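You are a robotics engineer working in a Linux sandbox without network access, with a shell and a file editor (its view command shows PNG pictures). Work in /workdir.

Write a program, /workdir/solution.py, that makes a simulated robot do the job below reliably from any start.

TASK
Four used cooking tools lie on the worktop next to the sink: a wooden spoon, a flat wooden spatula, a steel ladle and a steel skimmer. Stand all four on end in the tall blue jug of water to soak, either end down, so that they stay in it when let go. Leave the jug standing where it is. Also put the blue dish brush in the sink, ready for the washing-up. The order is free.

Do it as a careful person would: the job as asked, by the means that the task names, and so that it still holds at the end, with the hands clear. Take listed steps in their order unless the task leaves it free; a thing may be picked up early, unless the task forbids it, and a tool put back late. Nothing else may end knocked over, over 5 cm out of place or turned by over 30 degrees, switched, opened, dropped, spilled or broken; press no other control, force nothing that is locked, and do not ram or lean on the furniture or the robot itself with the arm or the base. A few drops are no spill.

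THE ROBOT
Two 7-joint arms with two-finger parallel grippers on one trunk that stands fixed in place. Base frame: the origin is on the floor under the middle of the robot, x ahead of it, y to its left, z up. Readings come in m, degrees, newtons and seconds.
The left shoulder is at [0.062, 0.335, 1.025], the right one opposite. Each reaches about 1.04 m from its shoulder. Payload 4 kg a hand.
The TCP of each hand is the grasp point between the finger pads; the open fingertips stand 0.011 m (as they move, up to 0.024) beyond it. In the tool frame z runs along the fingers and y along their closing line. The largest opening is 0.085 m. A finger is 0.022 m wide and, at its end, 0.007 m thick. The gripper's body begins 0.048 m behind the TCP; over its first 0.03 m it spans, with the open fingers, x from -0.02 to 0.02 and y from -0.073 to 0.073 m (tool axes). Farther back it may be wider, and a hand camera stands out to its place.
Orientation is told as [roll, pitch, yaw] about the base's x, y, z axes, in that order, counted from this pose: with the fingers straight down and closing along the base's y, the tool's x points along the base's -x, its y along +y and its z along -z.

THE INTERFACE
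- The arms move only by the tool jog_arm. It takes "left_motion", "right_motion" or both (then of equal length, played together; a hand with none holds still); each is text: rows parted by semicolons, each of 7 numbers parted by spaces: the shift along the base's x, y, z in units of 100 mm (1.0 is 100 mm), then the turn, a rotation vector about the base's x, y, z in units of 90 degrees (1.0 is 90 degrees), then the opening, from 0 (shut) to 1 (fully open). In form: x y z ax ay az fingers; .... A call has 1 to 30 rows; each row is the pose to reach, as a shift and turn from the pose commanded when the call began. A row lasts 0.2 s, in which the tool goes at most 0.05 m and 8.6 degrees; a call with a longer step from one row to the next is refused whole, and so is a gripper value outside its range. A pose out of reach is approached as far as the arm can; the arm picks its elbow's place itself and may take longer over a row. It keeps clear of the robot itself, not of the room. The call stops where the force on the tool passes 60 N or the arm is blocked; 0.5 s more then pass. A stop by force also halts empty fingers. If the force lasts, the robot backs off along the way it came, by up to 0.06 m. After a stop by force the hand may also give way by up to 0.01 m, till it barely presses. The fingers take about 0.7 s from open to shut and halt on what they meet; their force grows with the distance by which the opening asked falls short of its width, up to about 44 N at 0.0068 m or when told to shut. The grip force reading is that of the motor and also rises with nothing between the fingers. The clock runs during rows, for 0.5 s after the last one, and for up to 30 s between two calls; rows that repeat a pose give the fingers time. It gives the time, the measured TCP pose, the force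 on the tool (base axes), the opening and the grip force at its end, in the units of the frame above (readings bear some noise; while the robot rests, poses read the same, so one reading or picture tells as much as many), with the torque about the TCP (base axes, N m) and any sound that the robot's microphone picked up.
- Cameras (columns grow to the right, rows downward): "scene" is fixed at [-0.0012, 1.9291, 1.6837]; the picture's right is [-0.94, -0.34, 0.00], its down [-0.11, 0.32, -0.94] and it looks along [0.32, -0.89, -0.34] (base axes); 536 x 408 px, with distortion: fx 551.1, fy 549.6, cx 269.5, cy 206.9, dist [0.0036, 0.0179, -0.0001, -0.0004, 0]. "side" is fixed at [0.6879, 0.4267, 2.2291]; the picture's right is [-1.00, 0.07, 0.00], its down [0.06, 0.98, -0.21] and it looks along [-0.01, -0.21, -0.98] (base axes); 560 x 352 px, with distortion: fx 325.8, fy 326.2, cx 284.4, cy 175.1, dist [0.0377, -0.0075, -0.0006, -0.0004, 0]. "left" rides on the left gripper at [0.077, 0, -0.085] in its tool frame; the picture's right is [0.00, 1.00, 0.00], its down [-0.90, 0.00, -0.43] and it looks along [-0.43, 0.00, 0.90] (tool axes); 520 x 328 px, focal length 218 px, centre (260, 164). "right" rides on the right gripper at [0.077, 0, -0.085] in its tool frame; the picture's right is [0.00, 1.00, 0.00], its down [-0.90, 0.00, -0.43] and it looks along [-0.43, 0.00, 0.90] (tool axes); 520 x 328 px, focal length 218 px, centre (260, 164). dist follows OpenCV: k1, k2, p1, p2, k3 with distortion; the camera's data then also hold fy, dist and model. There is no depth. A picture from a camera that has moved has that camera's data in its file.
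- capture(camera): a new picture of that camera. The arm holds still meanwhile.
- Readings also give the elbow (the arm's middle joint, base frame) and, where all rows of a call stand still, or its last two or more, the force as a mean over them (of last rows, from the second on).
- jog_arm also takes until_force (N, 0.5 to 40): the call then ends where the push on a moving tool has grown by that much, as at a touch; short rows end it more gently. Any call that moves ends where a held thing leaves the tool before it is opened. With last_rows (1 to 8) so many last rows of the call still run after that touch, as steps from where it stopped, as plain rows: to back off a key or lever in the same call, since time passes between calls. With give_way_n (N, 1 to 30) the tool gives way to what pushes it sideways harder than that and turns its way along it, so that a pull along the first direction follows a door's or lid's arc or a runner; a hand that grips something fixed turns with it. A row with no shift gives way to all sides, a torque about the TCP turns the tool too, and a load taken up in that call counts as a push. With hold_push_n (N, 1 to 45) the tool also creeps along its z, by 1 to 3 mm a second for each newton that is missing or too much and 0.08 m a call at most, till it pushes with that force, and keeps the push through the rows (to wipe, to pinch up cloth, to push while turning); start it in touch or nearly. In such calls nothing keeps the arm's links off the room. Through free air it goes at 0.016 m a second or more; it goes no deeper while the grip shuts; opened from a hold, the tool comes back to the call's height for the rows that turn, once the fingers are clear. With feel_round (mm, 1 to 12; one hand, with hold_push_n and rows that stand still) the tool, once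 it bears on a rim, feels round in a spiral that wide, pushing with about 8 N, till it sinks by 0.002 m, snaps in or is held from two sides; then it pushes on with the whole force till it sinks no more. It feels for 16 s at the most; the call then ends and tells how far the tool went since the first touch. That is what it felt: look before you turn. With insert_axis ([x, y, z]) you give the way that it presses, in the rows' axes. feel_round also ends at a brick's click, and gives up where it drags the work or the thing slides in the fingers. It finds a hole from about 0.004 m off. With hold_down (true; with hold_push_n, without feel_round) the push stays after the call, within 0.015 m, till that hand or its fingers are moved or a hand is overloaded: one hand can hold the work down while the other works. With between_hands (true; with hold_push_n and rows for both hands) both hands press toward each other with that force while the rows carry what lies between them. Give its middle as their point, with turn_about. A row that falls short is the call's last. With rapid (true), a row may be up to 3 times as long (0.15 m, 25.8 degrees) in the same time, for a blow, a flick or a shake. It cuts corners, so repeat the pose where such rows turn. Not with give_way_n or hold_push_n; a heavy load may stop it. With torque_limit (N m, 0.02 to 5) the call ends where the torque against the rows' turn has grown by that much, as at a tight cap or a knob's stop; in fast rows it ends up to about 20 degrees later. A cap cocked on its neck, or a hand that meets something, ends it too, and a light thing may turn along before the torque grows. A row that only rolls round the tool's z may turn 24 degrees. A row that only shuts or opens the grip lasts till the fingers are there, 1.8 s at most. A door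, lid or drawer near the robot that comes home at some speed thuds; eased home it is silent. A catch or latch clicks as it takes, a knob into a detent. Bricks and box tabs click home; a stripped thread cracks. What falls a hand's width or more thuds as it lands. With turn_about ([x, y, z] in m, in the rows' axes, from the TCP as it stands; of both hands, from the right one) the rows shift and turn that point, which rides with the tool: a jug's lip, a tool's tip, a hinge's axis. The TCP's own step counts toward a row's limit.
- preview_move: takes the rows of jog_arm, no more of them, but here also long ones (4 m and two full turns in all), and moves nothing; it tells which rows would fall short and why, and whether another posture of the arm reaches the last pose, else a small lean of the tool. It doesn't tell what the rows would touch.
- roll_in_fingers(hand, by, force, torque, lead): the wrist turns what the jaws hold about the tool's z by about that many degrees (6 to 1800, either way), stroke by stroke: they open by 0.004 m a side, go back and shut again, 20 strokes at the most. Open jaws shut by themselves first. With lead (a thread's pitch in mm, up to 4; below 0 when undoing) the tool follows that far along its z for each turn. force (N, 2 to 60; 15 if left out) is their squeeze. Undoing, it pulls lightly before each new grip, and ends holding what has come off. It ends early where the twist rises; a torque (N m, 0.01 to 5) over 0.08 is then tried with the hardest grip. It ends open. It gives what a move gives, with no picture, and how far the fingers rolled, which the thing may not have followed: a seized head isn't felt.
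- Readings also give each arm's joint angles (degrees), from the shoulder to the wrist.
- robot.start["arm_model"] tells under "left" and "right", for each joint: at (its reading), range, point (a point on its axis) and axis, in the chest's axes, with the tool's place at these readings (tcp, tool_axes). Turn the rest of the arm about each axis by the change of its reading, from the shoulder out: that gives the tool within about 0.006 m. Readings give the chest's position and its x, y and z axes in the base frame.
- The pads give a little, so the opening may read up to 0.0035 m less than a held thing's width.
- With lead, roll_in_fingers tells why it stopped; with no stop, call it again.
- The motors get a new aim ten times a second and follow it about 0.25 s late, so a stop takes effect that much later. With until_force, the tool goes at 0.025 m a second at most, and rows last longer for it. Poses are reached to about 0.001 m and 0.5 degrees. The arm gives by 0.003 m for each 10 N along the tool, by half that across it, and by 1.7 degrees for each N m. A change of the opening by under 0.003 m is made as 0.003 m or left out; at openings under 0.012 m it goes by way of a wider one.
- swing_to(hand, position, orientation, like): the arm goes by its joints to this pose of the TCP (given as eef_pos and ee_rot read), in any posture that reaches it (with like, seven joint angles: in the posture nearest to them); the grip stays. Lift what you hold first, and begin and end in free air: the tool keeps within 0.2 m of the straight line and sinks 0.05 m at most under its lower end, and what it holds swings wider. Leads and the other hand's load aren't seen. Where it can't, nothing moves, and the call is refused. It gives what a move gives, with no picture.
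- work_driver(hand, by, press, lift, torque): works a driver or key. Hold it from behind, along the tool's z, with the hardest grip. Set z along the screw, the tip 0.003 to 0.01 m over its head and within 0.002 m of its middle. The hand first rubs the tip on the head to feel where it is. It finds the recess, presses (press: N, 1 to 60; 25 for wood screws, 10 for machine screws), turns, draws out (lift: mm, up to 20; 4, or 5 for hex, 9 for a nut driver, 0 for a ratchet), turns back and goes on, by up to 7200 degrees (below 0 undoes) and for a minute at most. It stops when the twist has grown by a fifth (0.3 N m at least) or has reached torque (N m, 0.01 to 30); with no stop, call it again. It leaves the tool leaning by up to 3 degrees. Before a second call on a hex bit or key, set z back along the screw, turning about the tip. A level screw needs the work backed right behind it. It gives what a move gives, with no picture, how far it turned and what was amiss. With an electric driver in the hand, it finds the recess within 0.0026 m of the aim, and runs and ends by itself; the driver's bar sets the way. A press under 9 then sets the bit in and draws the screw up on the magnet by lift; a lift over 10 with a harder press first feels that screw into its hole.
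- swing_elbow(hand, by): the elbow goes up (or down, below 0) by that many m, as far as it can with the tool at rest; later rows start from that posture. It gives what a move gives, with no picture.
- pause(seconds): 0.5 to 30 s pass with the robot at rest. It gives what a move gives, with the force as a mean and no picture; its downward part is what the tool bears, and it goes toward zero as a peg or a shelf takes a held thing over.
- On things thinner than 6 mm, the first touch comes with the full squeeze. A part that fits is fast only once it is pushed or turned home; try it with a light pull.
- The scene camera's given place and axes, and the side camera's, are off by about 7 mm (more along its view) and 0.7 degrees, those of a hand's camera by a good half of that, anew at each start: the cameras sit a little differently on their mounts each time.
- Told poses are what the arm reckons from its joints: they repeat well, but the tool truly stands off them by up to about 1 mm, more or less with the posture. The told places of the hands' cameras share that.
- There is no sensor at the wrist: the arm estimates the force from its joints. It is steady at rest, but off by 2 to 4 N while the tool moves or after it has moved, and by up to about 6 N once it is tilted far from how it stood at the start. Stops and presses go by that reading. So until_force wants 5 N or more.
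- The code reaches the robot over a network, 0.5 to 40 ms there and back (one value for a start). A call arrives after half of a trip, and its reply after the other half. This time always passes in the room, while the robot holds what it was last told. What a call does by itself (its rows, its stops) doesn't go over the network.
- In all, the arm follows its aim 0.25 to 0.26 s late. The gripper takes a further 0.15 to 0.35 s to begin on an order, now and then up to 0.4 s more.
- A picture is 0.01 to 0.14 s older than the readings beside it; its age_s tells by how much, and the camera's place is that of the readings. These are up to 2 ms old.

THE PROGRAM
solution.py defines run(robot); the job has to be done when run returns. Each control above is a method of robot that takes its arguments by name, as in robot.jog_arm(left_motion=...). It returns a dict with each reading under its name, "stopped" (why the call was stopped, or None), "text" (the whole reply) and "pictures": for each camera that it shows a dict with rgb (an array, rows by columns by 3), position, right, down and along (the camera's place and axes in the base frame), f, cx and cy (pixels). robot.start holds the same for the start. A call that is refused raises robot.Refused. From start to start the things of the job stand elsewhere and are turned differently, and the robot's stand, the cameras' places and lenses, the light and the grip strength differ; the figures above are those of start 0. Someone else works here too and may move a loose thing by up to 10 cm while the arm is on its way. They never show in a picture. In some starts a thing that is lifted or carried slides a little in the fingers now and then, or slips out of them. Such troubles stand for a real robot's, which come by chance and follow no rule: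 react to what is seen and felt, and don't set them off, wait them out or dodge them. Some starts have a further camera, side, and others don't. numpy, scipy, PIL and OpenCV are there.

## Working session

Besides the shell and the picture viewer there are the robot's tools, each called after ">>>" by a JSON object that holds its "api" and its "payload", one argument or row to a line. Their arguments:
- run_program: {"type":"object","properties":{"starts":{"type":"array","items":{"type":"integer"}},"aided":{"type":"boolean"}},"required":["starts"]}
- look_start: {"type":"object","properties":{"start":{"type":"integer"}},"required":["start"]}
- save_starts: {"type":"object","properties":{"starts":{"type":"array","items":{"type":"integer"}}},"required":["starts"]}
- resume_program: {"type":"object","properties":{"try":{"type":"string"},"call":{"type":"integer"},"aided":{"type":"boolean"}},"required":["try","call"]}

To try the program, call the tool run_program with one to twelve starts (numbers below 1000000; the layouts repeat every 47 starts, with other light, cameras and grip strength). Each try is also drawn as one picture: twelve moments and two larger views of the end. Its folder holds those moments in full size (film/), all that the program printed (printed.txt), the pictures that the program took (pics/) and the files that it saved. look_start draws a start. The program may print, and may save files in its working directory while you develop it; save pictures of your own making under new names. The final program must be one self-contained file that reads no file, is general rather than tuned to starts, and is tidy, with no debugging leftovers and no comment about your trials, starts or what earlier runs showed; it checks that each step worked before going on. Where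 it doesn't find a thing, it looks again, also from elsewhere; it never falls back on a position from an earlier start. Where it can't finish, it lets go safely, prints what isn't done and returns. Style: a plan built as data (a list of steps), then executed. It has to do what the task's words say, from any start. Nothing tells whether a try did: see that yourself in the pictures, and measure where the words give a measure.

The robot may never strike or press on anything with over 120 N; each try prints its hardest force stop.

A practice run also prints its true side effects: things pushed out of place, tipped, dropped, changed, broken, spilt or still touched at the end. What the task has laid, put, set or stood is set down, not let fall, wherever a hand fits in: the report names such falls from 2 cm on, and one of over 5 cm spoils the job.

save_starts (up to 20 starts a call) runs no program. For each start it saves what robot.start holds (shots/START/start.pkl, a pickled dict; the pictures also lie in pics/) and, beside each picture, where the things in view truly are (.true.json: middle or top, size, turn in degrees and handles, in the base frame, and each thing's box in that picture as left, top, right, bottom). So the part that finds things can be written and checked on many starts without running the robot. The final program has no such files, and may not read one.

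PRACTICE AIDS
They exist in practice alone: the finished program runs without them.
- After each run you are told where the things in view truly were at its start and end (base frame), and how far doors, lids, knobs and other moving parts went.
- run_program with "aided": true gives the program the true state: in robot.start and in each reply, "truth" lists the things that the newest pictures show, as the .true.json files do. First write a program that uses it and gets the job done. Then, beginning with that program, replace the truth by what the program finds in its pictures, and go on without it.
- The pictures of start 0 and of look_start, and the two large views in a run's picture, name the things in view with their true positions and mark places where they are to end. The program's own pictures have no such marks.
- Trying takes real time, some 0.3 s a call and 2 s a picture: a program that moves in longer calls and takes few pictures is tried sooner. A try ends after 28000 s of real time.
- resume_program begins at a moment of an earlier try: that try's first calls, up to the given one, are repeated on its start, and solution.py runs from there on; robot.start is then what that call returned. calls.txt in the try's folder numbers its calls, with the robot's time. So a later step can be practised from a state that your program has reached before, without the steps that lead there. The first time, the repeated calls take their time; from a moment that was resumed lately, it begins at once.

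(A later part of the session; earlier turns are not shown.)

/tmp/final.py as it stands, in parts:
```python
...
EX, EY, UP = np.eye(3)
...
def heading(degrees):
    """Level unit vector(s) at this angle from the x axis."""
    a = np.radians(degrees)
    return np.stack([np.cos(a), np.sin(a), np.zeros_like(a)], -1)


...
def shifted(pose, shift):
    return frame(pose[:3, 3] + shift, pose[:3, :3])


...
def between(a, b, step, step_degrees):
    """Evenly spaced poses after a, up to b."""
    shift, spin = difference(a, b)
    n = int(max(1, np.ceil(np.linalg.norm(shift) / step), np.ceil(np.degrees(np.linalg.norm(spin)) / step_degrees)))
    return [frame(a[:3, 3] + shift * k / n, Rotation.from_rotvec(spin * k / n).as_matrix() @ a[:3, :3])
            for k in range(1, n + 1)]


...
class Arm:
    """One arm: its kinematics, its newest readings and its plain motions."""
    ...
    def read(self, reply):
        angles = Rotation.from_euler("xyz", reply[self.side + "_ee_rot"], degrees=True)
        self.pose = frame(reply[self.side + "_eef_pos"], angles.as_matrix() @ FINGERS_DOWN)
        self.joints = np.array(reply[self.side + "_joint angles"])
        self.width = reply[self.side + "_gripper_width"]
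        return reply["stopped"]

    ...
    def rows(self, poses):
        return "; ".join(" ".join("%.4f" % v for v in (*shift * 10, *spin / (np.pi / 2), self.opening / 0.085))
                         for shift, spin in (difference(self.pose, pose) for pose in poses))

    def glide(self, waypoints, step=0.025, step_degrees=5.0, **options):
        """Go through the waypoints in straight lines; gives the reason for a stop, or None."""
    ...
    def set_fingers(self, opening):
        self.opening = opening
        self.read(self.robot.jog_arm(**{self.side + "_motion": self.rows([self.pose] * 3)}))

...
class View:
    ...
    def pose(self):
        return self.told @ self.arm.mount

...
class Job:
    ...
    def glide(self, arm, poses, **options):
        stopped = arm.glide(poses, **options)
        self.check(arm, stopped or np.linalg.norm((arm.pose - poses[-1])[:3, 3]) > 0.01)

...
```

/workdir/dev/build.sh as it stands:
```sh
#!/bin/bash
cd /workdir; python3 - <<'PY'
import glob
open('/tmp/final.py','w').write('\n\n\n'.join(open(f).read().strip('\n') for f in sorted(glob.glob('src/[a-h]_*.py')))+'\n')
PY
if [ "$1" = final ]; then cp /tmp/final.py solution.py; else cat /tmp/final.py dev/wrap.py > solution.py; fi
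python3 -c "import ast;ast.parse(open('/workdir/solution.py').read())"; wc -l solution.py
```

```bash
cd /workdir; cat src/e_plan.py
```

```text
# ---------------------------------------------------------------- planning

LIFT = 0.045    # how high a thing is lifted straight off the worktop


@dataclass
class Grasp:
    arm: Arm
    thing: object
    pose: np.ndarray      # the TCP as the fingers shut
    hold: np.ndarray      # the thing in the hand's frame
    opening: float
    floor_gap: float      # the lowest fingertip corner over the worktop
    way: tuple            # station, flip, pitch, roll, skew
    cost: float
    onward: tuple = ()    # TCP poses that are to follow the lift


def make_grasp(arm, thing, place, way):
    """The grasp at a station along the handle, with the hand pitched along it, rolled about it and skewed across it."""
    station, flip, pitch, roll, skew = way
    line = unit(place[:3, 0] * [1, 1, 0])
    x = turn(UP, skew) @ line * flip
    axes = np.c_[x, np.cross(x, UP), -UP] @ turn(EX, roll) @ turn(EY, pitch)
    contact = carry(place, thing.spine(station))
    width = thing.handle_width
    slack = 0.026 if thing is BRUSH else 0.02
    opening = min(0.085, (width + 0.022 * abs(np.sin(np.radians(skew)))) / np.cos(np.radians(skew)) + slack)
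    shut = fingertip_reach(width)
    droop = max(0.011 * abs(axes[2, 0]) + (w / 2 + 0.007) * abs(axes[2, 1]) + (shut - fingertip_reach(w)) * axes[2, 2]
                for w in np.linspace(width, opening, 4))
    room = contact[2] - WORKTOP - droop
    bite = min(0.014 if thing is BRUSH else 0.008, (room - 0.0008) / -axes[2, 2])
    pose = frame(contact + axes[:, 2] * (bite - shut), axes)
    aligned = frame(contact) @ frame([0, 0, 0], turn(UP, skew)) @ frame(-contact) @ place
    if thing is BRUSH:
        cost = (abs(station - 0.14) / 0.05) ** 2 + (pitch / 35) ** 2 + (roll / 15) ** 2 + (skew / 20) ** 2
        cost += 4 * max(0.0, 1 - bite / 0.008) + 100 * (bite < 0.002)
    else:
        play = np.clip((contact[2] - WORKTOP - 0.001) / 0.003, 0.3, 2.5)
        cost = abs(station - thing.neck + 0.017) / 0.05
        cost += (pitch / 8 / max(play, 0.7)) ** 2 + (roll / 4 / play) ** 2 + (skew / 12) ** 2
    cost += 0.2 * (flip < 0)
    return Grasp(arm, thing, pose, np.linalg.inv(pose) @ aligned, opening, room + bite * axes[2, 2], way, cost)


def back_off(pose, distance):
    return shifted(pose, -distance * pose[:3, 2])


def lifted(arm, pose, height):
    """A pose higher up, drawn toward the shoulder as far as the arm's length demands."""
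    inward = unit((arm.shoulder - pose[:3, 3]) * [1, 1, 0])
    for pull in np.arange(0.0, 0.2, 0.005):
        result = shifted(pose, height * UP + pull * inward)
        if arm.extension(result) < min(arm.STRETCH - 0.003, max(arm.extension(pose), 0.715)):
            break
    return result


def upright(hold, yaw):
    """The axes of a held tool that stands on its loop while the fingers point along this bearing."""
    back = heading(yaw) * np.sign(hold[2, 2])
    return np.c_[UP, np.cross(back, UP), back]


class Planner:
    """Chooses grasps, places and ways that the arms reach and that keep clear of the room."""

    def __init__(self, world, arms):
        self.world, self.arms = world, arms
        self.random = np.random.default_rng(0)

    def postures(self, arm, poses):
        """Joint angles for each of the poses that lead on smoothly from where the arm stands, or None."""
        stages, cost, last = [], np.zeros(1), arm.joints[None]
        for pose in poses:
            options, strain = arm.postures(pose)
            if not len(options):
                return None
            steps = np.abs(last[:, None] - options)
            total = cost[:, None] + ((steps / (70 if stages else 130)) ** 2).sum(-1)
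            if stages:
                total += 1e3 * (steps.max(-1) > 80)
            stages.append((options, total.argmin(0)))
            cost, last = total.min(0) + strain / np.sqrt(len(poses)), options
        for pick in [i for i in np.argsort(cost) if cost[i] < 1e3][:6]:
            chain = []
            for options, before in stages[::-1]:
                chain.insert(0, options[pick])
                pick = before[pick]
            if self.world.gap(link_balls(arm, *arm.forward(np.array(chain)))).min() > 0.03:
                return np.array(chain)
        return None

    def reaches(self, arm, poses):
        return self.postures(arm, poses) is not None

    def hand_gap(self, poses, opening, but=None):
        """The least gap of the hand; its fingertips may come down to the furniture."""
        poses = np.array(poses)
        return min(self.world.gap(ride(poses, hand_balls(opening)), but).min(),
                   self.world.loose_gap(ride(poses, finger_balls(opening)), but).min() + 0.004)

    def grasp_is_free(self, grasp):
        arm, pose = grasp.arm, grasp.pose
        if arm.extension(pose) > arm.STRETCH - 0.005:
            return False
        poses = [lifted(arm, pose, 0.05), lifted(arm, pose, 0.025), pose]
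        if self.hand_gap(poses, grasp.opening, grasp.thing) < 0.006:
            return False
        own = carry_balls(pose @ grasp.hold, grasp.thing.balls)
        if gap_to_balls(ride(pose[None], hand_balls(grasp.opening)), own)[0] < 0.003:
            return False
        if grasp.way[4] and not self.may_swivel(grasp):
            return False
        return self.reaches(arm, poses)

    def may_swivel(self, grasp):
        """Whether the thing has room to turn into line as the fingers shut on it askew."""
        sweep = between(self.world.lying[grasp.thing], grasp.pose @ grasp.hold, 1.0, 8.0)
        balls = ride(np.array([shifted(pose, 0.02 * UP) for pose in sweep]), grasp.thing.balls)
        return self.world.gap(balls, grasp.thing).min() > 0.003

    def nearest_arm(self, point):
        return min(self.arms, key=lambda arm: np.linalg.norm(arm.shoulder - point))

    def finishers(self, thing):
        """The arms that may take a thing to its goal."""
        return self.arms if thing is BRUSH else [self.nearest_arm(self.world.jug[:3, 3])]

    def grasps(self, arms, thing, place, ways, limit):
        """The free grasps among the ways, the soundest first."""
        options = [make_grasp(arm, thing, place, way) for way in ways for arm in arms]
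        options = [g for g in options if g.cost < limit and g.arm.extension(g.pose) < g.arm.STRETCH]
        for grasp in options:
            grasp.cost += 30 * max(0.0, grasp.arm.extension(grasp.pose) - 0.7)
        return (g for g in sorted(options, key=lambda g: g.cost) if self.grasp_is_free(g))

    # -- ways through the air

    def robot_gap(self, arm, balls):
        """Gaps from the trunk and from the other arm."""
        other = next(a for a in self.arms if a is not arm)
        limbs = np.vstack([link_balls(other, *other.forward(other.joints[None]))[0],
                           carry_balls(other.pose, hand_balls(other.width)),
                           beads(other.shoulder, other.shoulder - 0.28 * UP, 0.06)])
        return np.minimum(gap_to_boxes(balls[..., :3], balls[..., 3], TRUNK), gap_to_balls(balls, limbs))

    def body_gap(self, arm, joints, load):
        """Gaps of the arm, its hand and its load from everything, for rows of joint angles."""
        elbows, poses = arm.forward(joints)
        riders = ride(poses, np.vstack([hand_balls(arm.width), finger_balls(arm.width)[::3], load]))
        balls = np.concatenate([riders, link_balls(arm, elbows, poses)], 1)
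        column = beads(arm.shoulder + 0.05 * UP, arm.shoulder - 0.28 * UP, 0.06)
        return np.minimum.reduce([self.world.gap(balls), self.robot_gap(arm, balls), gap_to_balls(riders, column)])

    def is_clear(self, arm, corners, load):
        """Whether straight joint moves between these postures keep clear of everything, and carry a load steadily."""
        path = np.vstack([np.linspace(a, b, int(np.abs(b - a).max() / 4) + 2) for a, b in zip(corners, corners[1:])])
        ends = path[[0, -1]]
        if len(load):
            poses = arm.forward(path)[1]
            up = poses[:, 2, :3]
            sway = np.linalg.norm(up[:, None] - up[[0, -1]], axis=-1).sum(1) - np.linalg.norm(up[-1] - up[0])
            if sway.max() > 0.45 or not self.over_furniture(poses[:, :3, 3]):
                return False
        from_ends = np.abs(path[:, None] - ends).max(-1)
        near_ends = (self.body_gap(arm, ends, load) - 0.004 + 0.0005 * from_ends).min(1)
        wanted = np.minimum(0.02 if len(load) else 0.035, near_ends)
        return all((self.body_gap(arm, path[k::4], load) > wanted[k::4]).all() for k in range(min(4, len(path))))

    def route(self, arm, goal, load):
        """Postures between which straight joint moves lead clear of everything to the goal, or None."""
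        start = arm.joints
        if self.is_clear(arm, [start, goal], load):
            return [goal]
        spreads = np.repeat([0.1, 0.2, 0.4, 0.6, 1.0], 50)
        for spread, detour in itertools.product(spreads, (self.shifted_vias, self.bent_vias)):
            vias = detour(arm, goal, np.sort(self.random.uniform(0, 1, self.random.integers(1, 4))), spread)
            if self.is_clear(arm, [start, *vias, goal], load):
                return [*vias, goal]
        return None

    def bent_vias(self, arm, goal, shares, spread):
        """Postures at these shares of the way to the goal, with the joints bent aside at random."""
        bend = 40 * spread * (self.random.normal(size=7) * [0.6, 0.6, 0.4, 0.8, 0.5, 1, 0.5] - np.eye(7)[1])
        vias = arm.joints + np.outer(shares, goal - arm.joints) + bend
        return np.clip(vias, arm.limits[:, 0] + 12, arm.limits[:, 1] - 5)

    def shifted_vias(self, arm, goal, shares, spread):
        """Postures at these shares of the way to the goal, with the hand kept steady and drawn up and in at random."""
        vias = arm.joints + np.outer(shares, goal - arm.joints)
        ups = arm.forward(np.array([arm.joints, goal]))[1][:, 2, :3]
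        pull, rise, aside = 0.12 * spread * (self.random.normal(size=3) + [1.5, 0.7, 0])
        for via, pose, share in zip(vias, arm.forward(vias)[1], shares):
            inward = unit((arm.shoulder - pose[:3, 3]) * [1, 1, 0])
            steadying = Rotation.from_rotvec(np.cross(ups[0] + share * (ups[1] - ups[0]), pose[2, :3])).as_matrix()
            place = pose[:3, 3] + pull * inward + rise * UP + aside * np.cross(UP, inward)
            options, _ = arm.postures(frame(place, pose[:3, :3] @ steadying))
            via[:] = min(options, key=lambda option: np.linalg.norm(option - via), default=via)
        return vias

    def is_roomy(self, arm, poses, load):
        """Whether straight moves through these TCP poses keep the shut hand and its load clear of everything."""
        path = np.array([poses[0]] + [p for a, b in zip(poses, poses[1:]) for p in between(a, b, 0.02, 6.0)])
        balls = ride(path, np.vstack([hand_balls(0.012), load]))
        gaps = self.world.gap(balls)
        return gaps.min() > min(0.02, gaps[0] - 0.003) and arm.extension(path).min() > 0.3

    def over_furniture(self, points):
        """Whether a load on this path stays over the worktop or the sink, as far as its ends do."""
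        x, y = self.world.local(points).T[:2]
        inside = np.minimum(x - FRONT_EDGE, y - END_EDGE)
        return inside.min() > min(0.05, inside[0] - 0.02, inside[-1] - 0.02)

    def vantage(self, arm, target, distance, axes):
        """A pose near these axes from which the empty hand's camera sees the target, or None."""
        sideways = unit(np.cross(target - arm.shoulder, UP))
        sight = unit(CAMERA_AXES @ [0.0, -0.15, 1.0])
        for tilt, farther in itertools.product((0, 10, -10, 20, 30, 40, 50), (0.0, 0.05, 0.1)):
            leaning = turn(sideways, tilt) @ axes
            pose = frame(target - leaning @ (CAMERA_PLACE + (distance + farther) * sight), leaning)
            joints = self.postures(arm, [pose])
            if joints is not None and self.body_gap(arm, joints, NOTHING)[0] > 0.03:
                return pose
        return None

    # -- into the jug

    def raising(self, arm, tool, start, hold):
        """TCP poses that swing a lifted tool upright over the worktop, with the jug in the camera's view; or None."""
        world, load, jug = self.world, carry_balls(hold, tool.balls), self.world.jug[:3, 3]
        options = []
        xs, ys = np.arange(-0.18, 0.13, 0.04), np.arange(-0.88, -0.35, 0.04)
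        for x, y, askew in itertools.product(xs, ys, range(-40, 41, 10)):
            spot = world.spot(x, y, WORKTOP + 0.04)
            yaw = bearing(spot - arm.shoulder) + askew
            pose = frame(spot, upright(hold, yaw)) @ np.linalg.inv(hold)
            aside = abs(wrap(bearing(jug - carry(pose, CAMERA_PLACE)) - yaw))
            distance = np.linalg.norm((jug - spot)[:2])
            if distance > 0.17 and 0.33 < arm.extension(pose) < 0.7:
                swing = wrap(yaw - bearing((start @ hold)[:3, 0]))
                cost = 4 * np.linalg.norm((spot - start[:3, 3])[:2]) + (askew / 60) ** 2 + (swing / 150) ** 2
                cost += 2 * abs(distance - 0.27) + min(((aside - 36) / 7) ** 2, 3) + 8 * max(0.0, -0.1 - x, -0.8 - y)
                options.append((cost, swing, pose))
        for _, swing, stand in sorted(options, key=lambda option: option[0])[:60:2]:
            tilting = difference(start, frame(stand[:3, 3], turn(UP, -swing) @ stand[:3, :3]))[1]
            for clearance in (0.04, 0.07):
                poses = [start]
                for share in np.linspace(0, 1, 7)[1:]:
                    axes = turn(UP, share * swing) @ Rotation.from_rotvec(share * tilting).as_matrix() @ start[:3, :3]
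                    pose = frame(start[:3, 3] + share * (stand - start)[:3, 3], axes)
                    poses.append(shifted(pose, (WORKTOP + clearance - carry(pose, load[:, :3])[:, 2].min()) * UP))
                if self.is_roomy(arm, poses, load) and self.reaches(arm, poses[::2]):
                    return poses[1:]
        return None

    def insertion(self, arm, tool, hold, blocked=(), quick=False):
        """TCP poses that bring a tool to the jug, lower it in loop first and lean it on the rim; or None."""
        floor = self.world.jug[:3, 3] + JUG_FLOOR * UP
        away = bearing(floor - arm.shoulder)
        taken = [bearing(pose[:3, 0]) for pose in self.world.soaking.values()] + 2 * list(blocked)
        from_hand = np.linalg.inv(hold)
        options = []
        sides, approaches = range(-120, 121, 20), range(-45, 46, 15)
        for side, approach, lean, tip_in in itertools.product(sides, approaches, (21, 17, 12, 7), (0, 7, 14)):
            if abs(side - approach) > 95:
                continue
            toward, forward = heading(away + side), np.cross(heading(away), UP)
            tilts = [turn(forward, tip_in), turn(forward, tip_in), turn(forward, tip_in / 3),
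                     turn(np.cross(UP, toward), 3), turn(np.cross(UP, toward), lean)]
            entry = floor - 0.008 * toward + (JUG_RIM + 0.015) * UP
            tips = [entry - 0.12 * heading(away) + 0.01 * UP, entry, floor - 0.02 * toward + 0.09 * UP,
                    floor - 0.028 * toward, floor - 0.028 * toward]
            axes = upright(hold, away + approach)
            poses = np.array([frame(tip, tilt @ axes) @ from_hand for tip, tilt in zip(tips, tilts)])
            stretch = arm.extension(poses).max()
            if stretch < arm.STRETCH - 0.004:
                crowding = sum(max(0.0, 1 - abs(wrap(away + side - other)) / 45) for other in taken)
                head = np.append(floor + 0.07 * toward + 0.265 * UP, tool.head_width / 2)
                crowding += 2 * np.clip(1 - self.world.furniture_gap(head[None]) / 0.015, 0, 2)
                cost = ((abs(side) - 20) / 60) ** 2 + (approach / 60) ** 2 + ((side - approach) / 90) ** 2
                cost += 3 * crowding + ((21 - lean) / 8) ** 2 + tip_in / 20 + 20 * max(0.0, stretch - 0.71)
                options.append((cost, poses))
        best, least = None, np.inf
        for cost, poses in sorted(options, key=lambda option: option[0]):
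            if cost >= least or (quick and best is not None):
                break
            cost += self.insertion_risk(tool, hold, poses)
            if cost < least and self.reaches(arm, poses):
                best, least = poses, cost
        return best

    def way_up(self, arm, goal, load):
        """TCP poses for straight moves that take an upright tool up and round to the goal, or None."""
        shift, spin = difference(arm.pose, goal)
        inward = unit((arm.shoulder - goal[:3, 3]) * [1, 1, 0])
        for share, pull in itertools.product((0.5, 0.2), (0.0, 0.04, 0.08)):
            via = frame(arm.pose[:3, 3] + shift * [share, share, 0.6] + pull * inward,
                        Rotation.from_rotvec(share * spin).as_matrix() @ arm.pose[:3, :3])
            if self.is_roomy(arm, [arm.pose, via, goal], load):
                return [via, goal]
        return None

    def insertion_risk(self, thing, hold, poses):
        """A cost for passing near the jug, the wall and the tools that already stand in it."""
        world = self.world
        path = np.array([poses[0]] + [p for a, b in zip(poses, poses[1:]) for p in between(a, b, 0.025, 7.0)])
        hand = ride(np.array([*path, back_off(poses[-1], 0.04)]), np.vstack([hand_balls(0.03), finger_balls(0.02)]))
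        tool = ride(path @ hold, thing.balls)
        firm = min(world.jug_gap(hand).min() - 0.003, world.jug_gap(tool).min() + 0.003,
                   world.furniture_gap(hand).min() - 0.01, world.furniture_gap(tool[:, 8:]).min() - 0.006)
        if firm < 0:
            return np.inf
        nearness = [max(0.0, 1 - firm / 0.008), max(0.0, 1 - world.soaking_gap(hand).min() / 0.015),
                    max(0.0, 1 - world.soaking_gap(tool[:-2]).min() / 0.008),
                    max(0.0, -world.soaking_gap(tool[-2:]).min() / 0.008)]
        return np.dot([1.0, 2.0, 1.0, 0.5], np.square(nearness))

    # -- into the sink, or onto the worktop

    def sink_placement(self, arm, hold):
        """TCP poses over the sink and on its floor that lay the brush down; None if there are none."""
        options = []
        xs, ys = np.linspace(-0.1, 0.1, 7), np.linspace(-0.13, 0.13, 7)
        for x, y, yaw, tilt in itertools.product(xs, ys, range(0, 360, 15), (0, 7, -7, 14, -14)):
            ends = np.abs([x, y]) + np.abs(heading(float(yaw))[:2]) * BRUSH.length / 2
            spare = (np.array(SINK_HALF) - 0.045 - ends).min()
            if spare > 0:
                rise = abs(np.sin(np.radians(tilt))) * BRUSH.length / 2
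                middle = self.world.kitchen @ frame([x, y, SINK_FLOOR + rise], turn(UP, yaw) @ turn(EY, tilt))
                pose = middle @ frame([-BRUSH.length / 2, 0, 0]) @ np.linalg.inv(hold)
                if arm.extension(pose) < arm.STRETCH - 0.005:
                    askew = wrap(bearing(pose[:3, 0] + pose[:3, 2] * [1, 1, 0]) - bearing(pose[:3, 3] - arm.shoulder))
                    cost = abs(tilt) / 5 + (askew / 120) ** 2 + 2 * y - 10 * min(spare, 0.03)
                    options.append((cost + 30 * max(0.0, arm.extension(pose) - 0.7), pose))
        for _, pose in sorted(options, key=lambda option: option[0]):
            if self.hand_gap([pose], 0.05) < 0.012:
                continue
            poses = [lifted(arm, pose, height) for height in (0.22, 0.15, 0.08, 0.03)] + [pose]
            brush_gap = self.world.gap(ride(np.array(poses[:-1]) @ hold, BRUSH.balls)).min()
            if min(self.hand_gap(poses[:-1], 0.05), brush_gap) > 0.02 and self.reaches(arm, poses):
                return np.array(poses)
        return None

    def way_on(self, grasp):
        """The first poses after the lift, if the thing can be taken to its goal from this grasp; else None."""
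        arm, thing, hold = grasp.arm, grasp.thing, grasp.hold
        if thing is BRUSH:
            return None if self.sink_placement(arm, hold) is None else ()
        if self.insertion(arm, thing, hold, quick=True) is None:
            return None
        with self.world.lacking(thing):
            return self.raising(arm, thing, lifted(arm, grasp.pose, LIFT), hold)

    def final_move(self, thing, place, limit):
        """The soundest grasp from which the thing can go straight to its goal, or None."""
        if thing is BRUSH:
            ways = itertools.product((0.11, 0.14, 0.165), (1, -1), range(0, 51, 10), range(-24, 25, 8), (0, 15, -15))
        else:
            ways = itertools.product([thing.neck - 0.017], [1], range(-15, 16, 5), range(-12, 13, 4), [0])
        failures = dict.fromkeys(self.arms, 0)
        for grasp in self.grasps(self.finishers(thing), thing, place, ways, limit):
            if failures[grasp.arm] < 5:
                grasp.onward = self.way_on(grasp)
                if grasp.onward is not None:
                    return grasp
                failures[grasp.arm] += 1
        return None

    def relay_grasps(self, thing):
        """A few free grasps for each arm at each station along the handle, the soundest first."""
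        stations = (0.05, 0.08, 0.11, 0.14, 0.165) if thing is BRUSH else (0.055, 0.1, 0.15, 0.19, thing.neck - 0.017)
        pitches, found = range(0, 56, 5 if thing is BRUSH else 10), []
        for arm, station in itertools.product(self.arms, stations):
            ways = itertools.product([station], (1, -1), pitches, range(-24, 25, 8), range(-60, 61, 15))
            found += itertools.islice(self.grasps([arm], thing, self.world.lying[thing], ways, 60), 3)
        return sorted(found, key=lambda grasp: grasp.cost)

    def relay_place(self, grasp):
        """A place where this grasp can lay the thing down handily for the final move, or None."""
        world, thing, arm = self.world, grasp.thing, grasp.arm
        held = grasp.pose @ grasp.hold
        middle = carry(held, thing.spine(thing.length / 2)) * [1, 1, 0]
        options = []
        xs, ys = np.arange(-0.22, 0.2, 0.04), np.arange(-0.9, -0.3, 0.04)
        for x, y, yaw in itertools.product(xs, ys, range(-120, 121, 20)):
            spot = world.spot(x, y, 0)
            move = frame(spot, turn(UP, yaw)) @ frame(-middle)
            pose, place = move @ grasp.pose, move @ held
            neck = carry(place, thing.spine(0.14 if thing is BRUSH else thing.neck))
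            distance = min(np.linalg.norm((neck - a.shoulder)[:2]) for a in self.finishers(thing))
            in_reach = arm.extension(pose) < arm.STRETCH - 0.01
            if in_reach and world.over_worktop(carry(place, thing.balls[:, :3]), 0.035).all():
                cost = np.linalg.norm(spot - middle) + abs(yaw) / 300 + 4 * max(0.0, distance - 0.64)
                options.append((cost, pose, place))
        tried = 0
        for _, pose, place in sorted(options, key=lambda option: option[0]):
            balls = carry_balls(place, thing.balls)[None]
            poses = [lifted(arm, pose, 0.05), pose]
            if (world.lying_gap(balls, thing)[0] > 0.025 and world.jug_gap(balls)[0] > 0.05
                    and self.hand_gap(poses, grasp.opening, thing) > 0.006 and self.reaches(arm, poses)):
                if self.final_move(thing, place, 1.5) is not None:
                    return place
                tried += 1
                if tried > 12:
                    break
        return None

    def next_move(self, thing):
        """A grasp, and the place at which to lay the thing down again if it cannot yet go to its goal."""
        grasp = self.final_move(thing, self.world.lying[thing], 5.0 if thing is BRUSH else 1.5)
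        if grasp is not None:
            return grasp, None
        for grasp in self.relay_grasps(thing):
            place = self.relay_place(grasp)
            if place is not None:
                return grasp, place
        raise NoWay("there is no way to take the %s" % thing.name)
```

```bash
cd /workdir; ls runs/016_start51 | grep -v cap_; sed -n 32,38p runs/016_start51/calls.txt | cut -c1-700; cat src/c_arm.py
```

```text
calls.txt
film
film.png
log.txt
pics
printed.txt
raw.txt
solution.py
32 73.5 s swing_to
33 75.2 s swing_to
34 81.1 s jog_arm
35 82.2 s jog_arm
36 83.3 s jog_arm
37 86.0 s jog_arm
38 87.4 s swing_to

# ---------------------------------------------------------------- the arms

CAMERA_PLACE = np.array([0.077, 0.0, -0.085])
CAMERA_AXES = np.array([[0.0, -0.902, -0.431], [1.0, 0.0, 0.0], [0.0, -0.431, 0.902]])


def fingertip_reach(opening):
    """How far the fingertips stand beyond the TCP."""
    return 0.0245 - 0.057 * (1 - np.sqrt(1 - ((opening / 2 - 0.005) / 0.057) ** 2))


def euler_zyz(m, sign):
    return (np.arctan2(sign * m[..., 1, 2], sign * m[..., 0, 2]),
            sign * np.arccos(np.clip(m[..., 2, 2], -1, 1)),
            np.arctan2(sign * m[..., 2, 1], -sign * m[..., 2, 0]))


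class Arm:
    """One arm: its kinematics, its newest readings and its plain motions."""

    UPPER, FORE, HAND = 0.4208, 0.3143, 0.3095
    STRETCH = 0.729
    SWIVELS = np.radians(np.arange(-80.0, 81.0, 10.0)) + 1e-3

    def __init__(self, robot, side):
        self.robot, self.side = robot, side
        model = robot.start["arm_model"][side]
        chest = frame(robot.start["chest position"], np.transpose(robot.start["chest axes"]))
        self.model_joints = np.array(model["at"])
        self.limits = np.array(model["range"])
        self.joint_points = carry(chest, np.array(model["point"]))
        self.joint_axes = unit(np.array(model["axis"]) @ chest[:3, :3].T)
        self.model_tcp = chest @ frame(model["tcp"], np.transpose(model["tool_axes"]))
        self.shoulder = np.append(self.joint_points[0, :2], self.joint_points[1, 2])
        mirror = np.sign(self.joint_axes[0, 2])
        self.signs = np.array([mirror, 1, -mirror, 1, -mirror, 1, -mirror])
        self.opening = 0.085
        self.mount = np.eye(4)     # how the hand's camera is off its told place
        self.read(robot.start)

    def read(self, reply):
        angles = Rotation.from_euler("xyz", reply[self.side + "_ee_rot"], degrees=True)
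        self.pose = frame(reply[self.side + "_eef_pos"], angles.as_matrix() @ FINGERS_DOWN)
        self.joints = np.array(reply[self.side + "_joint angles"])
        self.width = reply[self.side + "_gripper_width"]
        return reply["stopped"]

    def forward(self, joints):
        """Elbow places and TCP poses for rows of joint angles."""
        pose = np.tile(np.eye(4), (len(joints), 1, 1))
        for i, (point, axis) in enumerate(zip(self.joint_points, self.joint_axes)):
            if i == 3:
                elbow = carry(pose, point)
            step = np.tile(np.eye(4), (len(joints), 1, 1))
            step[:, :3, :3] = turn(axis, joints[:, i] - self.model_joints[i])
            step[:, :3, 3] = point - step[:, :3, :3] @ point
            pose = pose @ step
        return elbow, pose @ self.model_tcp

    def extension(self, pose):
        """Distance from the shoulder to the wrist at this TCP pose."""
        return np.linalg.norm(pose[..., :3, 3] - self.HAND * pose[..., :3, 2] - self.shoulder, axis=-1)

    def postures(self, pose):
        """Joint angles that reach a pose with the elbow up, the easiest first, and their strain."""
        if not 0.27 < self.extension(pose) < self.STRETCH:
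            return np.zeros((0, 7)), np.zeros(0)
        reach = pose[:3, 3] - self.HAND * pose[:3, 2] - self.shoulder
        d, along = np.linalg.norm(reach), unit(reach)
        rise = unit(UP - along * along[2])
        run = (d * d + self.UPPER ** 2 - self.FORE ** 2) / (2 * d)
        elbow = run * along + np.sqrt(self.UPPER ** 2 - run ** 2) * (
            np.outer(np.cos(self.SWIVELS), rise) + np.outer(np.sin(self.SWIVELS), np.cross(along, rise)))
        upper, fore = unit(elbow), unit(reach - elbow)
        hinge = unit(np.cross(upper, fore))
        at_shoulder = np.stack([np.cross(hinge, upper), hinge, upper], -1)
        at_wrist = np.stack([np.cross(hinge, fore), hinge, fore], 1) @ pose[:3, :3] @ np.diag([-1.0, -1.0, 1.0])
        bend = np.arccos(np.sum(upper * fore, -1))
        joints = np.degrees(np.vstack([np.stack([*euler_zyz(at_shoulder, a), bend, *euler_zyz(at_wrist, b)], -1)
                                       for a in (1, -1) for b in (1, -1)])) * self.signs
        room = np.minimum(joints - self.limits[:, 0], self.limits[:, 1] - joints)
        strain = (np.tile(self.SWIVELS, 4) ** 2 + ((joints[:, [0, 2, 4]] / 120) ** 2).sum(1)
                  + (np.clip(1 - np.c_[room, np.abs(joints[:, 5])] / 25, 0, None) ** 2).sum(1))
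        order = [i for i in np.argsort(strain) if room[i].min() > 4]
        return joints[order], strain[order]

    def stages(self, start, goal):
        """Postures that cut a straight joint move into swings that are short and do not sag."""
        for n in range(1, 8):
            heights = self.forward(np.linspace(start, goal, 6 * n + 1))[1][:, 2, 3]
            sag = max(min(heights[k], heights[k + 6]) - heights[k:k + 7].min() for k in range(0, 6 * n, 6))
            if np.abs(goal - start).max() / n < 100 and sag < 0.03:
                break
        return list(np.linspace(start, goal, n + 1)[1:])

    def rows(self, poses):
        return "; ".join(" ".join("%.4f" % v for v in (*shift * 10, *spin / (np.pi / 2), self.opening / 0.085))
                         for shift, spin in (difference(self.pose, pose) for pose in poses))

    def glide(self, waypoints, step=0.025, step_degrees=5.0, **options):
        """Go through the waypoints in straight lines; gives the reason for a stop, or None."""
        poses = []
        for waypoint in waypoints:
            poses += between(poses[-1] if poses else self.pose, waypoint, step, step_degrees)
        for first in range(0, len(poses), 30):
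            batch = poses[first:first + 30]
            if first and np.linalg.norm(batch[0][:3, 3] - self.pose[:3, 3]) > step + 0.015:
                return "fell short"
            stopped = self.read(self.robot.jog_arm(**{self.side + "_motion": self.rows(batch)}, **options))
            if stopped:
                return stopped
        return None

    def can_glide(self, waypoints):
        """Whether the arm can go through the waypoints from its present posture."""
        reply = self.robot.preview_move(**{self.side + "_motion": self.rows(waypoints)})
        return "every row is in reach" in reply["text"]

    def set_fingers(self, opening):
        self.opening = opening
        self.read(self.robot.jog_arm(**{self.side + "_motion": self.rows([self.pose] * 3)}))

    def swing(self, pose, joints):
        m = pose[:3, :3] @ FINGERS_DOWN
        yaw = np.degrees(np.arctan2(m[1, 0], m[0, 0]))
        m = turn(UP, -yaw) @ m
        angles = [np.degrees(np.arctan2(-m[1, 2], m[1, 1])), np.degrees(np.arctan2(-m[2, 0], m[0, 0])), yaw]
        return self.read(self.robot.swing_to(hand=self.side, position=pose[:3, 3].tolist(),
                                             orientation=[float(a) for a in angles], like=joints.tolist()))
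```

```bash
cd /workdir; cat /tmp/final.py > solution.py; cat >> solution.py <<'E'

def run(robot):
    arm=Arm(robot,'left'); arm.opening=0.0
    print(arm.pose.round(3), arm.joints)
    for k in range(3):
        poses=between(arm.pose,shifted(arm.pose,-0.05*UP),0.005,5)
        r=robot.jog_arm(left_motion=arm.rows(poses),until_force=6.0); arm.read(r)
        print(r['text'][:900]); print('--')
    for c in ('left','scene'): robot.capture(camera=c)
E
```

```text
(no output)
```

>>> {"api": "resume_program", "payload": {
  "try": "016_start51",
  "call": 34,
  "aided": true
}}

```text
start 51: the program ran to its end; ended at 84 s after 5 calls; force stops 0; side effects: dish brush tipped; dish brush is still touched; picture: runs/017_start51/film.png
truly, at the start (base frame, m): wooden spoon middle [0.717, 0.028, 0.904], turned 0.0 degrees; enamel jug middle [0.988, -0.096, 0.995], turned -76.0 degrees; wooden spatula middle [0.607, -0.027, 0.904], turned 0.0 degrees; ladle middle [0.725, -0.349, 0.913], turned 158.0 degrees; skimmer middle [0.627, -0.308, 0.902], turned 0.0 degrees; dish brush middle [0.861, 0.038, 0.92], turned 87.0 degrees; sink bowl inside top [0.817, 0.44, 0.73], turned -90.0 degrees
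truly, at the end (base frame, m): wooden spoon middle [0.717, 0.028, 0.904], turned 0.0 degrees; enamel jug middle [0.988, -0.096, 0.995], turned -76.0 degrees; wooden spatula middle [0.607, -0.027, 0.904], turned 0.0 degrees; ladle middle [0.725, -0.349, 0.913], turned 158.0 degrees; skimmer middle [0.627, -0.308, 0.902], turned 0.0 degrees; dish brush middle [0.822, 0.4, 0.853], turned 59.0 degrees; sink bowl inside top [0.817, 0.44, 0.73], turned -90.0 degrees; tap lever middle [1.052, 0.38, 0.972], turned to -0.0 degrees (shut 0.0, open 40.0); plug middle [1.046, 0.63, 0.916], turned -90.0 degrees; tap spout middle [0.974, 0.44, 1.172], turned to 0.0 degrees (shut 0.0, open 60.0); coffee filter pouch middle [0.821, 0.831, 0.911], turned 40.0 degrees; coffee filter pouch middle [0.912, 0.831, 0.911], turned 20.0 degrees; sponge middle [1.05, 0.05, 0.916]; coffee filter pouch middle [1.002, 0.83, 0.911], turned 0.0 degrees
truly, parts that move: tap spout turns from 0 (shut) to 60 (open) degrees: 0 at the start, 0 to 0 on the way, 0 at the end; tap lever turns from 0 (shut) to 40 (open) degrees: -0 at the start, -0 to -0 on the way, -0 at the end
oint angles: [-26.8, 70.3, -14.4, 36.6, -30.7, 68.3, 113.7]
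left_elbow: [0.411, 0.5129, 1.168]
right_eef_pos: [0.389, -0.52, 1.3303]
right_ee_rot: [0.0, 62.1, 150.0]
right_wrist_force: [2.8, 1.3, 1.6]
right_wrist_torque: [-0.29, 0.39, -0.37]
right_gripper_width: 0.0853
right_grasp_force: 0.0
right_joint angles: [-15.7, -28.5, 5.1, 103.7, 14.3, 43.5, -12.9]
right_elbow: [-0.1342, -0.2809, 1.3951]
left joints allow a turn about the tool's z of: [70.0, -300.0]
chest position: [0.0, 0.0001, 1.0248]
chest axes: [[1.0, 0.0, 0.0], [0.0, 1.0, 0.0], [0.0, 0.0, 1.0]]
stopped in row 3 (left hand): the force on the tool changed by as much as was asked; the commanded pose now lies on the row'
--
t: 83.3
left_eef_pos: [0.8152, 0.4245, 0.8572]
left_ee_rot: [-20.4, 38.4, 92.2]
left_wrist_force: [-0.9, -0.1, -0.7]
left_wrist_torque: [-0.25, -0.17, -0.12]
left_gripper_width: 0.0187
left_grasp_force: 57.7
left_joint angles: [-26.8, 70.3, -14.5, 36.6, -30.6, 68.2, 113.7]
left_elbow: [0.4099, 0.513, 1.168]
right_eef_pos: [0.389, -0.52, 1.3303]
right_ee_rot: [0.0, 62.1, 150.0]
right_wrist_force: [3.0, 1.8, 1.7]
right_wrist_torque: [-0.23, 0.43, -0.48]
right_gripper_width: 0.0853
right_grasp_force: 0.1
right_joint angles: [-15.7, -28.5, 5.1, 103.7, 14.3, 43.5, -12.9]
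right_elbow: [-0.1342, -0.2809, 1.3951]
left joints allow a turn about the tool's z of: [70.0, -300.0]
chest position: [0.0, 0.0001, 1.0248]
chest axes: [[1.0, 0.0, 0.0], [0.0, 1.0, 0.0], [0.0, 0.0, 1.0]]
stopped in row 3 (left hand): the force on the tool changed by as much as was asked; the commanded pose now lies on the ro
--
t: 84.4
left_eef_pos: [0.8151, 0.4246, 0.8572]
left_ee_rot: [-20.4, 38.4, 92.2]
left_wrist_force: [-2.3, -0.5, -1.7]
left_wrist_torque: [-0.26, -0.36, 0.03]
left_gripper_width: 0.0187
left_grasp_force: 57.8
left_joint angles: [-26.8, 70.3, -14.6, 36.6, -30.5, 68.2, 113.7]
left_elbow: [0.4099, 0.5139, 1.1679]
right_eef_pos: [0.389, -0.52, 1.3303]
right_ee_rot: [0.0, 62.1, 150.0]
right_wrist_force: [3.2, 1.8, 1.8]
right_wrist_torque: [-0.31, 0.35, -0.53]
right_gripper_width: 0.0853
right_grasp_force: 0.0
right_joint angles: [-15.7, -28.5, 5.1, 103.7, 14.3, 43.5, -12.9]
right_elbow: [-0.1342, -0.2809, 1.3951]
left joints allow a turn about the tool's z of: [70.0, -300.0]
chest position: [0.0, 0.0001, 1.0248]
chest axes: [[1.0, 0.0, 0.0], [0.0, 1.0, 0.0], [0.0, 0.0, 1.0]]
stopped in row 3 (left hand): the force on the tool changed by as much as was asked; the commanded pose now lies on the r
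--
```

View /workdir/runs/017_start51/film.png

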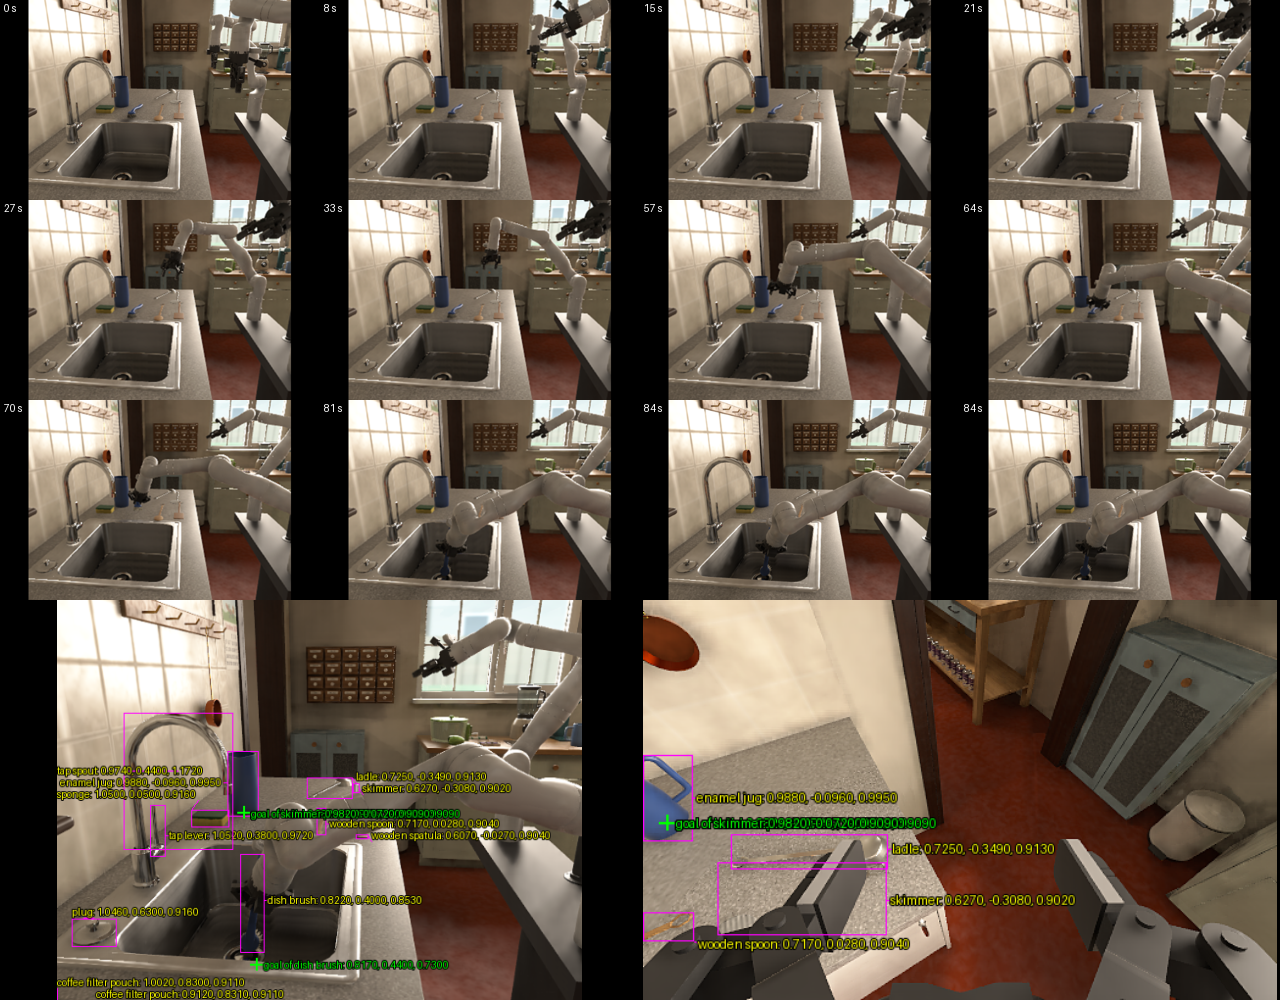

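```bash
cd /workdir; dev/build.sh; ls runs/017_start51/pics runs/017_start51/film
```

```text
1886 solution.py
runs/017_start51/film:
00_0s.png
01_8s.png
02_15s.png
03_21s.png
04_27s.png
05_33s.png
06_57s.png
07_64s.png
08_70s.png
09_81s.png
10_84s.png
11_84s.png

runs/017_start51/pics:
049_left.json
049_left.png
050_scene.json
050_scene.png
```

```bash
cd /workdir; cat /tmp/final.py > solution.py; cat >> solution.py <<'E'

def run(robot):
    np.set_printoptions(precision=3,suppress=True)
    arm=Arm(robot,'left'); arm.opening=0.0
    def see(tag):
        r=robot.capture(camera='scene'); arm.read(r)
        b=[t for t in r['truth'] if t['name']=='dish brush']
        print(tag,r['t'],arm.pose[:3,3],arm.width,b and (b[0]['centre'],b[0]['yaw'],b[0]['tilt'],b[0].get('size')))
    see('lifted')
    robot.pause(seconds=5); see('paused')
    arm.glide([shifted(arm.pose,0.06*UP-0.05*EX)],step=0.01); see('higher')
    for k in range(5):
        arm.glide([shifted(arm.pose,0.07*EY)],step=0.01); see('along')
E
```

```text
(no output)
```

>>> {"api": "resume_program", "payload": {
  "try": "016_start51",
  "call": 29,
  "aided": true
}}

```text
start 51: the program crashed; ended at 70 s after 1 calls; force stops 0; side effects: dish brush is still touched; picture: runs/018_start51/film.png
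truly, at the start (base frame, m): wooden spoon middle [0.717, 0.028, 0.904], turned 0.0 degrees; enamel jug middle [0.988, -0.096, 0.995], turned -76.0 degrees; wooden spatula middle [0.607, -0.027, 0.904], turned 0.0 degrees; ladle middle [0.725, -0.349, 0.913], turned 158.0 degrees; skimmer middle [0.627, -0.308, 0.902], turned 0.0 degrees; dish brush middle [0.861, 0.038, 0.92], turned 87.0 degrees; sink bowl inside top [0.817, 0.44, 0.73], turned -90.0 degrees
truly, at the end (base frame, m): wooden spoon middle [0.717, 0.028, 0.904], turned 0.0 degrees; enamel jug middle [0.988, -0.096, 0.995], turned -76.0 degrees; wooden spatula middle [0.607, -0.027, 0.904], turned 0.0 degrees; ladle middle [0.725, -0.349, 0.913], turned 158.0 degrees; skimmer middle [0.627, -0.308, 0.902], turned 0.0 degrees; dish brush middle [0.853, 0.041, 0.961], turned 103.0 degrees; sink bowl inside top [0.817, 0.44, 0.73], turned -90.0 degrees; sponge middle [1.05, 0.05, 0.916]; tap lever middle [1.052, 0.38, 0.972], turned to -0.0 degrees (shut 0.0, open 40.0); tap spout middle [0.974, 0.44, 1.172], turned to 0.0 degrees (shut 0.0, open 60.0)
truly, parts that move: tap spout turns from 0 (shut) to 60 (open) degrees: 0 at the start, 0 to 0 on the way, 0 at the end; tap lever turns from 0 (shut) to 40 (open) degrees: -0 at the start, -0 to -0 on the way, -0 at the end
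Traceback (most recent call last):
  File "solution.py", line 1797, in run
    see('lifted')
    ~~~^^^^^^^^^^
  File "solution.py", line 1794, in see
    r=robot.capture(camera='scene'); arm.read(r)
                                     ~~~~~~~~^^^
  File "solution.py", line 315, in read
    angles = Rotation.from_euler("xyz", reply[self.side + "_ee_rot"], degrees=True)
                                        ~~~~~^^^^^^^^^^^^^^^^^^^^^^^
KeyError: 'left_ee_rot'
```

```bash
cd /workdir; sed -i "s/r=robot.capture(camera='scene'); arm.read(r)/r=robot.capture(camera='scene')/; s/print(tag,r\['t'\],/print(tag,/" solution.py; tail -14 solution.py
```

```text
        print("Not done: %s (%s)." % (words, trouble))

def run(robot):
    np.set_printoptions(precision=3,suppress=True)
    arm=Arm(robot,'left'); arm.opening=0.0
    def see(tag):
        r=robot.capture(camera='scene')
        b=[t for t in r['truth'] if t['name']=='dish brush']
        print(tag,arm.pose[:3,3],arm.width,b and (b[0]['centre'],b[0]['yaw'],b[0]['tilt'],b[0].get('size')))
    see('lifted')
    robot.pause(seconds=5); see('paused')
    arm.glide([shifted(arm.pose,0.06*UP-0.05*EX)],step=0.01); see('higher')
    for k in range(5):
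        arm.glide([shifted(arm.pose,0.07*EY)],step=0.01); see('along')
```

>>> {"api": "resume_program", "payload": {
  "try": "016_start51",
  "call": 29,
  "aided": true
}}

```text
start 51: the program ran to its end; ended at 89 s after 15 calls; force stops 0; side effects: dish brush tipped; dish brush is still touched; picture: runs/019_start51/film.png
truly, at the start (base frame, m): wooden spoon middle [0.717, 0.028, 0.904], turned 0.0 degrees; enamel jug middle [0.988, -0.096, 0.995], turned -76.0 degrees; wooden spatula middle [0.607, -0.027, 0.904], turned 0.0 degrees; ladle middle [0.725, -0.349, 0.913], turned 158.0 degrees; skimmer middle [0.627, -0.308, 0.902], turned 0.0 degrees; dish brush middle [0.861, 0.038, 0.92], turned 87.0 degrees; sink bowl inside top [0.817, 0.44, 0.73], turned -90.0 degrees
truly, at the end (base frame, m): wooden spoon middle [0.717, 0.028, 0.904], turned 0.0 degrees; enamel jug middle [0.988, -0.096, 0.995], turned -76.0 degrees; wooden spatula middle [0.607, -0.027, 0.904], turned 0.0 degrees; ladle middle [0.725, -0.349, 0.913], turned 158.0 degrees; skimmer middle [0.627, -0.308, 0.902], turned 0.0 degrees; dish brush middle [0.803, 0.388, 1.025], turned 58.0 degrees; sink bowl inside top [0.817, 0.44, 0.73], turned -90.0 degrees; tap spout middle [0.974, 0.44, 1.172], turned to 0.0 degrees (shut 0.0, open 60.0); tap lever middle [1.052, 0.38, 0.972], turned to -0.0 degrees (shut 0.0, open 40.0); plug middle [1.046, 0.63, 0.916], turned -90.0 degrees; coffee filter pouch middle [0.821, 0.831, 0.911], turned 40.0 degrees; coffee filter pouch middle [0.912, 0.831, 0.911], turned 20.0 degrees
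truly, parts that move: tap lever turns from 0 (shut) to 40 (open) degrees: -0 at the start, -0 to -0 on the way, -0 at the end; tap spout turns from 0 (shut) to 60 (open) degrees: 0 at the start, 0 to 0 on the way, 0 at the end
lifted [0.848 0.063 0.969] 0.018 ([0.853, 0.041, 0.962], 103.0, 6, [0.25, 0.05, 0.039])
paused [0.848 0.063 0.969] 0.018 ([0.853, 0.041, 0.962], 104.0, 6, [0.25, 0.05, 0.039])
higher [0.799 0.063 1.03 ] 0.018 ([0.804, 0.041, 1.023], 104.0, 6, [0.25, 0.05, 0.039])
along [0.798 0.133 1.03 ] 0.018 ([0.803, 0.111, 1.022], 104.0, 6, [0.25, 0.05, 0.039])
along [0.798 0.203 1.03 ] 0.0187 ([0.803, 0.178, 1.026], 58.0, 77, [0.25, 0.05, 0.039])
along [0.799 0.273 1.029] 0.0187 ([0.803, 0.248, 1.025], 58.0, 77, [0.25, 0.05, 0.039])
along [0.798 0.343 1.029] 0.0187 ([0.803, 0.318, 1.025], 58.0, 77, [0.25, 0.05, 0.039])
along [0.798 0.413 1.029] 0.0187 ([0.803, 0.388, 1.025], 58.0, 77, [0.25, 0.05, 0.039])
```

```bash
cd /workdir; cat > dev/probe_brush.py <<'E'

def run(robot):
    np.set_printoptions(precision=3,suppress=True)
    arm=Arm(robot,'left'); arm.opening=0.055
    def see(tag):
        r=robot.capture(camera='scene')
        b=[t for t in r['truth'] if t['name']=='dish brush']
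        print(tag,arm.pose[:3,3],arm.width,b and (b[0]['centre'],b[0]['yaw'],b[0]['tilt']))
    d=DELTA
    arm.glide([shifted(arm.pose,d*heading(87.)+0.2*d*UP)],step=0.005)
    arm.set_fingers(0)
    arm.glide([shifted(arm.pose,0.045*UP-0.01*EX)],step=0.01)
    arm.glide([shifted(arm.pose,0.06*UP-0.05*EX)],step=0.01); see('higher')
    for k in range(2):
        arm.glide([shifted(arm.pose,0.15*EY)],step=0.01); see('along')
E
(cat /tmp/final.py; sed 's/DELTA/0.022/' dev/probe_brush.py) > solution.py; grep -l "dish brush" runs/01[0-6]*/log.txt | xargs grep -h "TROUBLE.*brush" | cut -c1-120; grep -h "move brush" runs/01[356]*/log.txt | awk '{print $6,$7,$8}' | sort | uniq -c
```

```text
  25    66 p10  TROUBLE in advance the dish brush has been moved
  32    82 p12  TROUBLE in advance the dish brush has been moved
  24    63 p10  TROUBLE in advance the dish brush has been moved
  31    80 p10  TROUBLE in advance the dish brush slipped out of the fingers
  56   133 p27  TROUBLE in advance the dish brush is not to be seen
  37   109 p10  TROUBLE in advance the dish brush finds no rest
  61   173 p12  TROUBLE in advance the dish brush finds no rest
  85   238 p14  TROUBLE in advance the dish brush finds no rest
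 111   312 p16  TROUBLE in advance the dish brush finds no rest
 137   387 p18  TROUBLE in advance the dish brush finds no rest
 163   461 p20  TROUBLE in advance the dish brush finds no rest
 186   524 p22  TROUBLE in advance the dish brush finds no rest
 209   587 p24  TROUBLE in advance the dish brush finds no rest
 234   660 p26  TROUBLE in advance the dish brush finds no rest
 259   733 p28  TROUBLE in advance the dish brush finds no rest
 284   807 p30  TROUBLE in advance the dish brush finds no rest
 309   881 p32  TROUBLE in advance the dish brush finds no rest
  44   105 p12  TROUBLE in advance the dish brush slipped out of the fingers
  61   143 p18  TROUBLE in advance the dish brush is not where it was
 150   283 p30  TROUBLE in advance the dish brush slipped out of the fingers
  28    73 p10  TROUBLE in advance the dish brush slipped out of the fingers
  37   102 p10  TROUBLE in advance the dish brush finds no rest
  63   176 p12  TROUBLE in advance the dish brush finds no rest
  37    86 p10  TROUBLE in advance something is in the way of the dish brush
      3 left [ 0.08
      8 left [ 0.11
     53 left [ 0.14
     24 left [ 0.16
      2 left [0.14 1.
      2 right [ 0.14
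     30 right [0.14 1.
```

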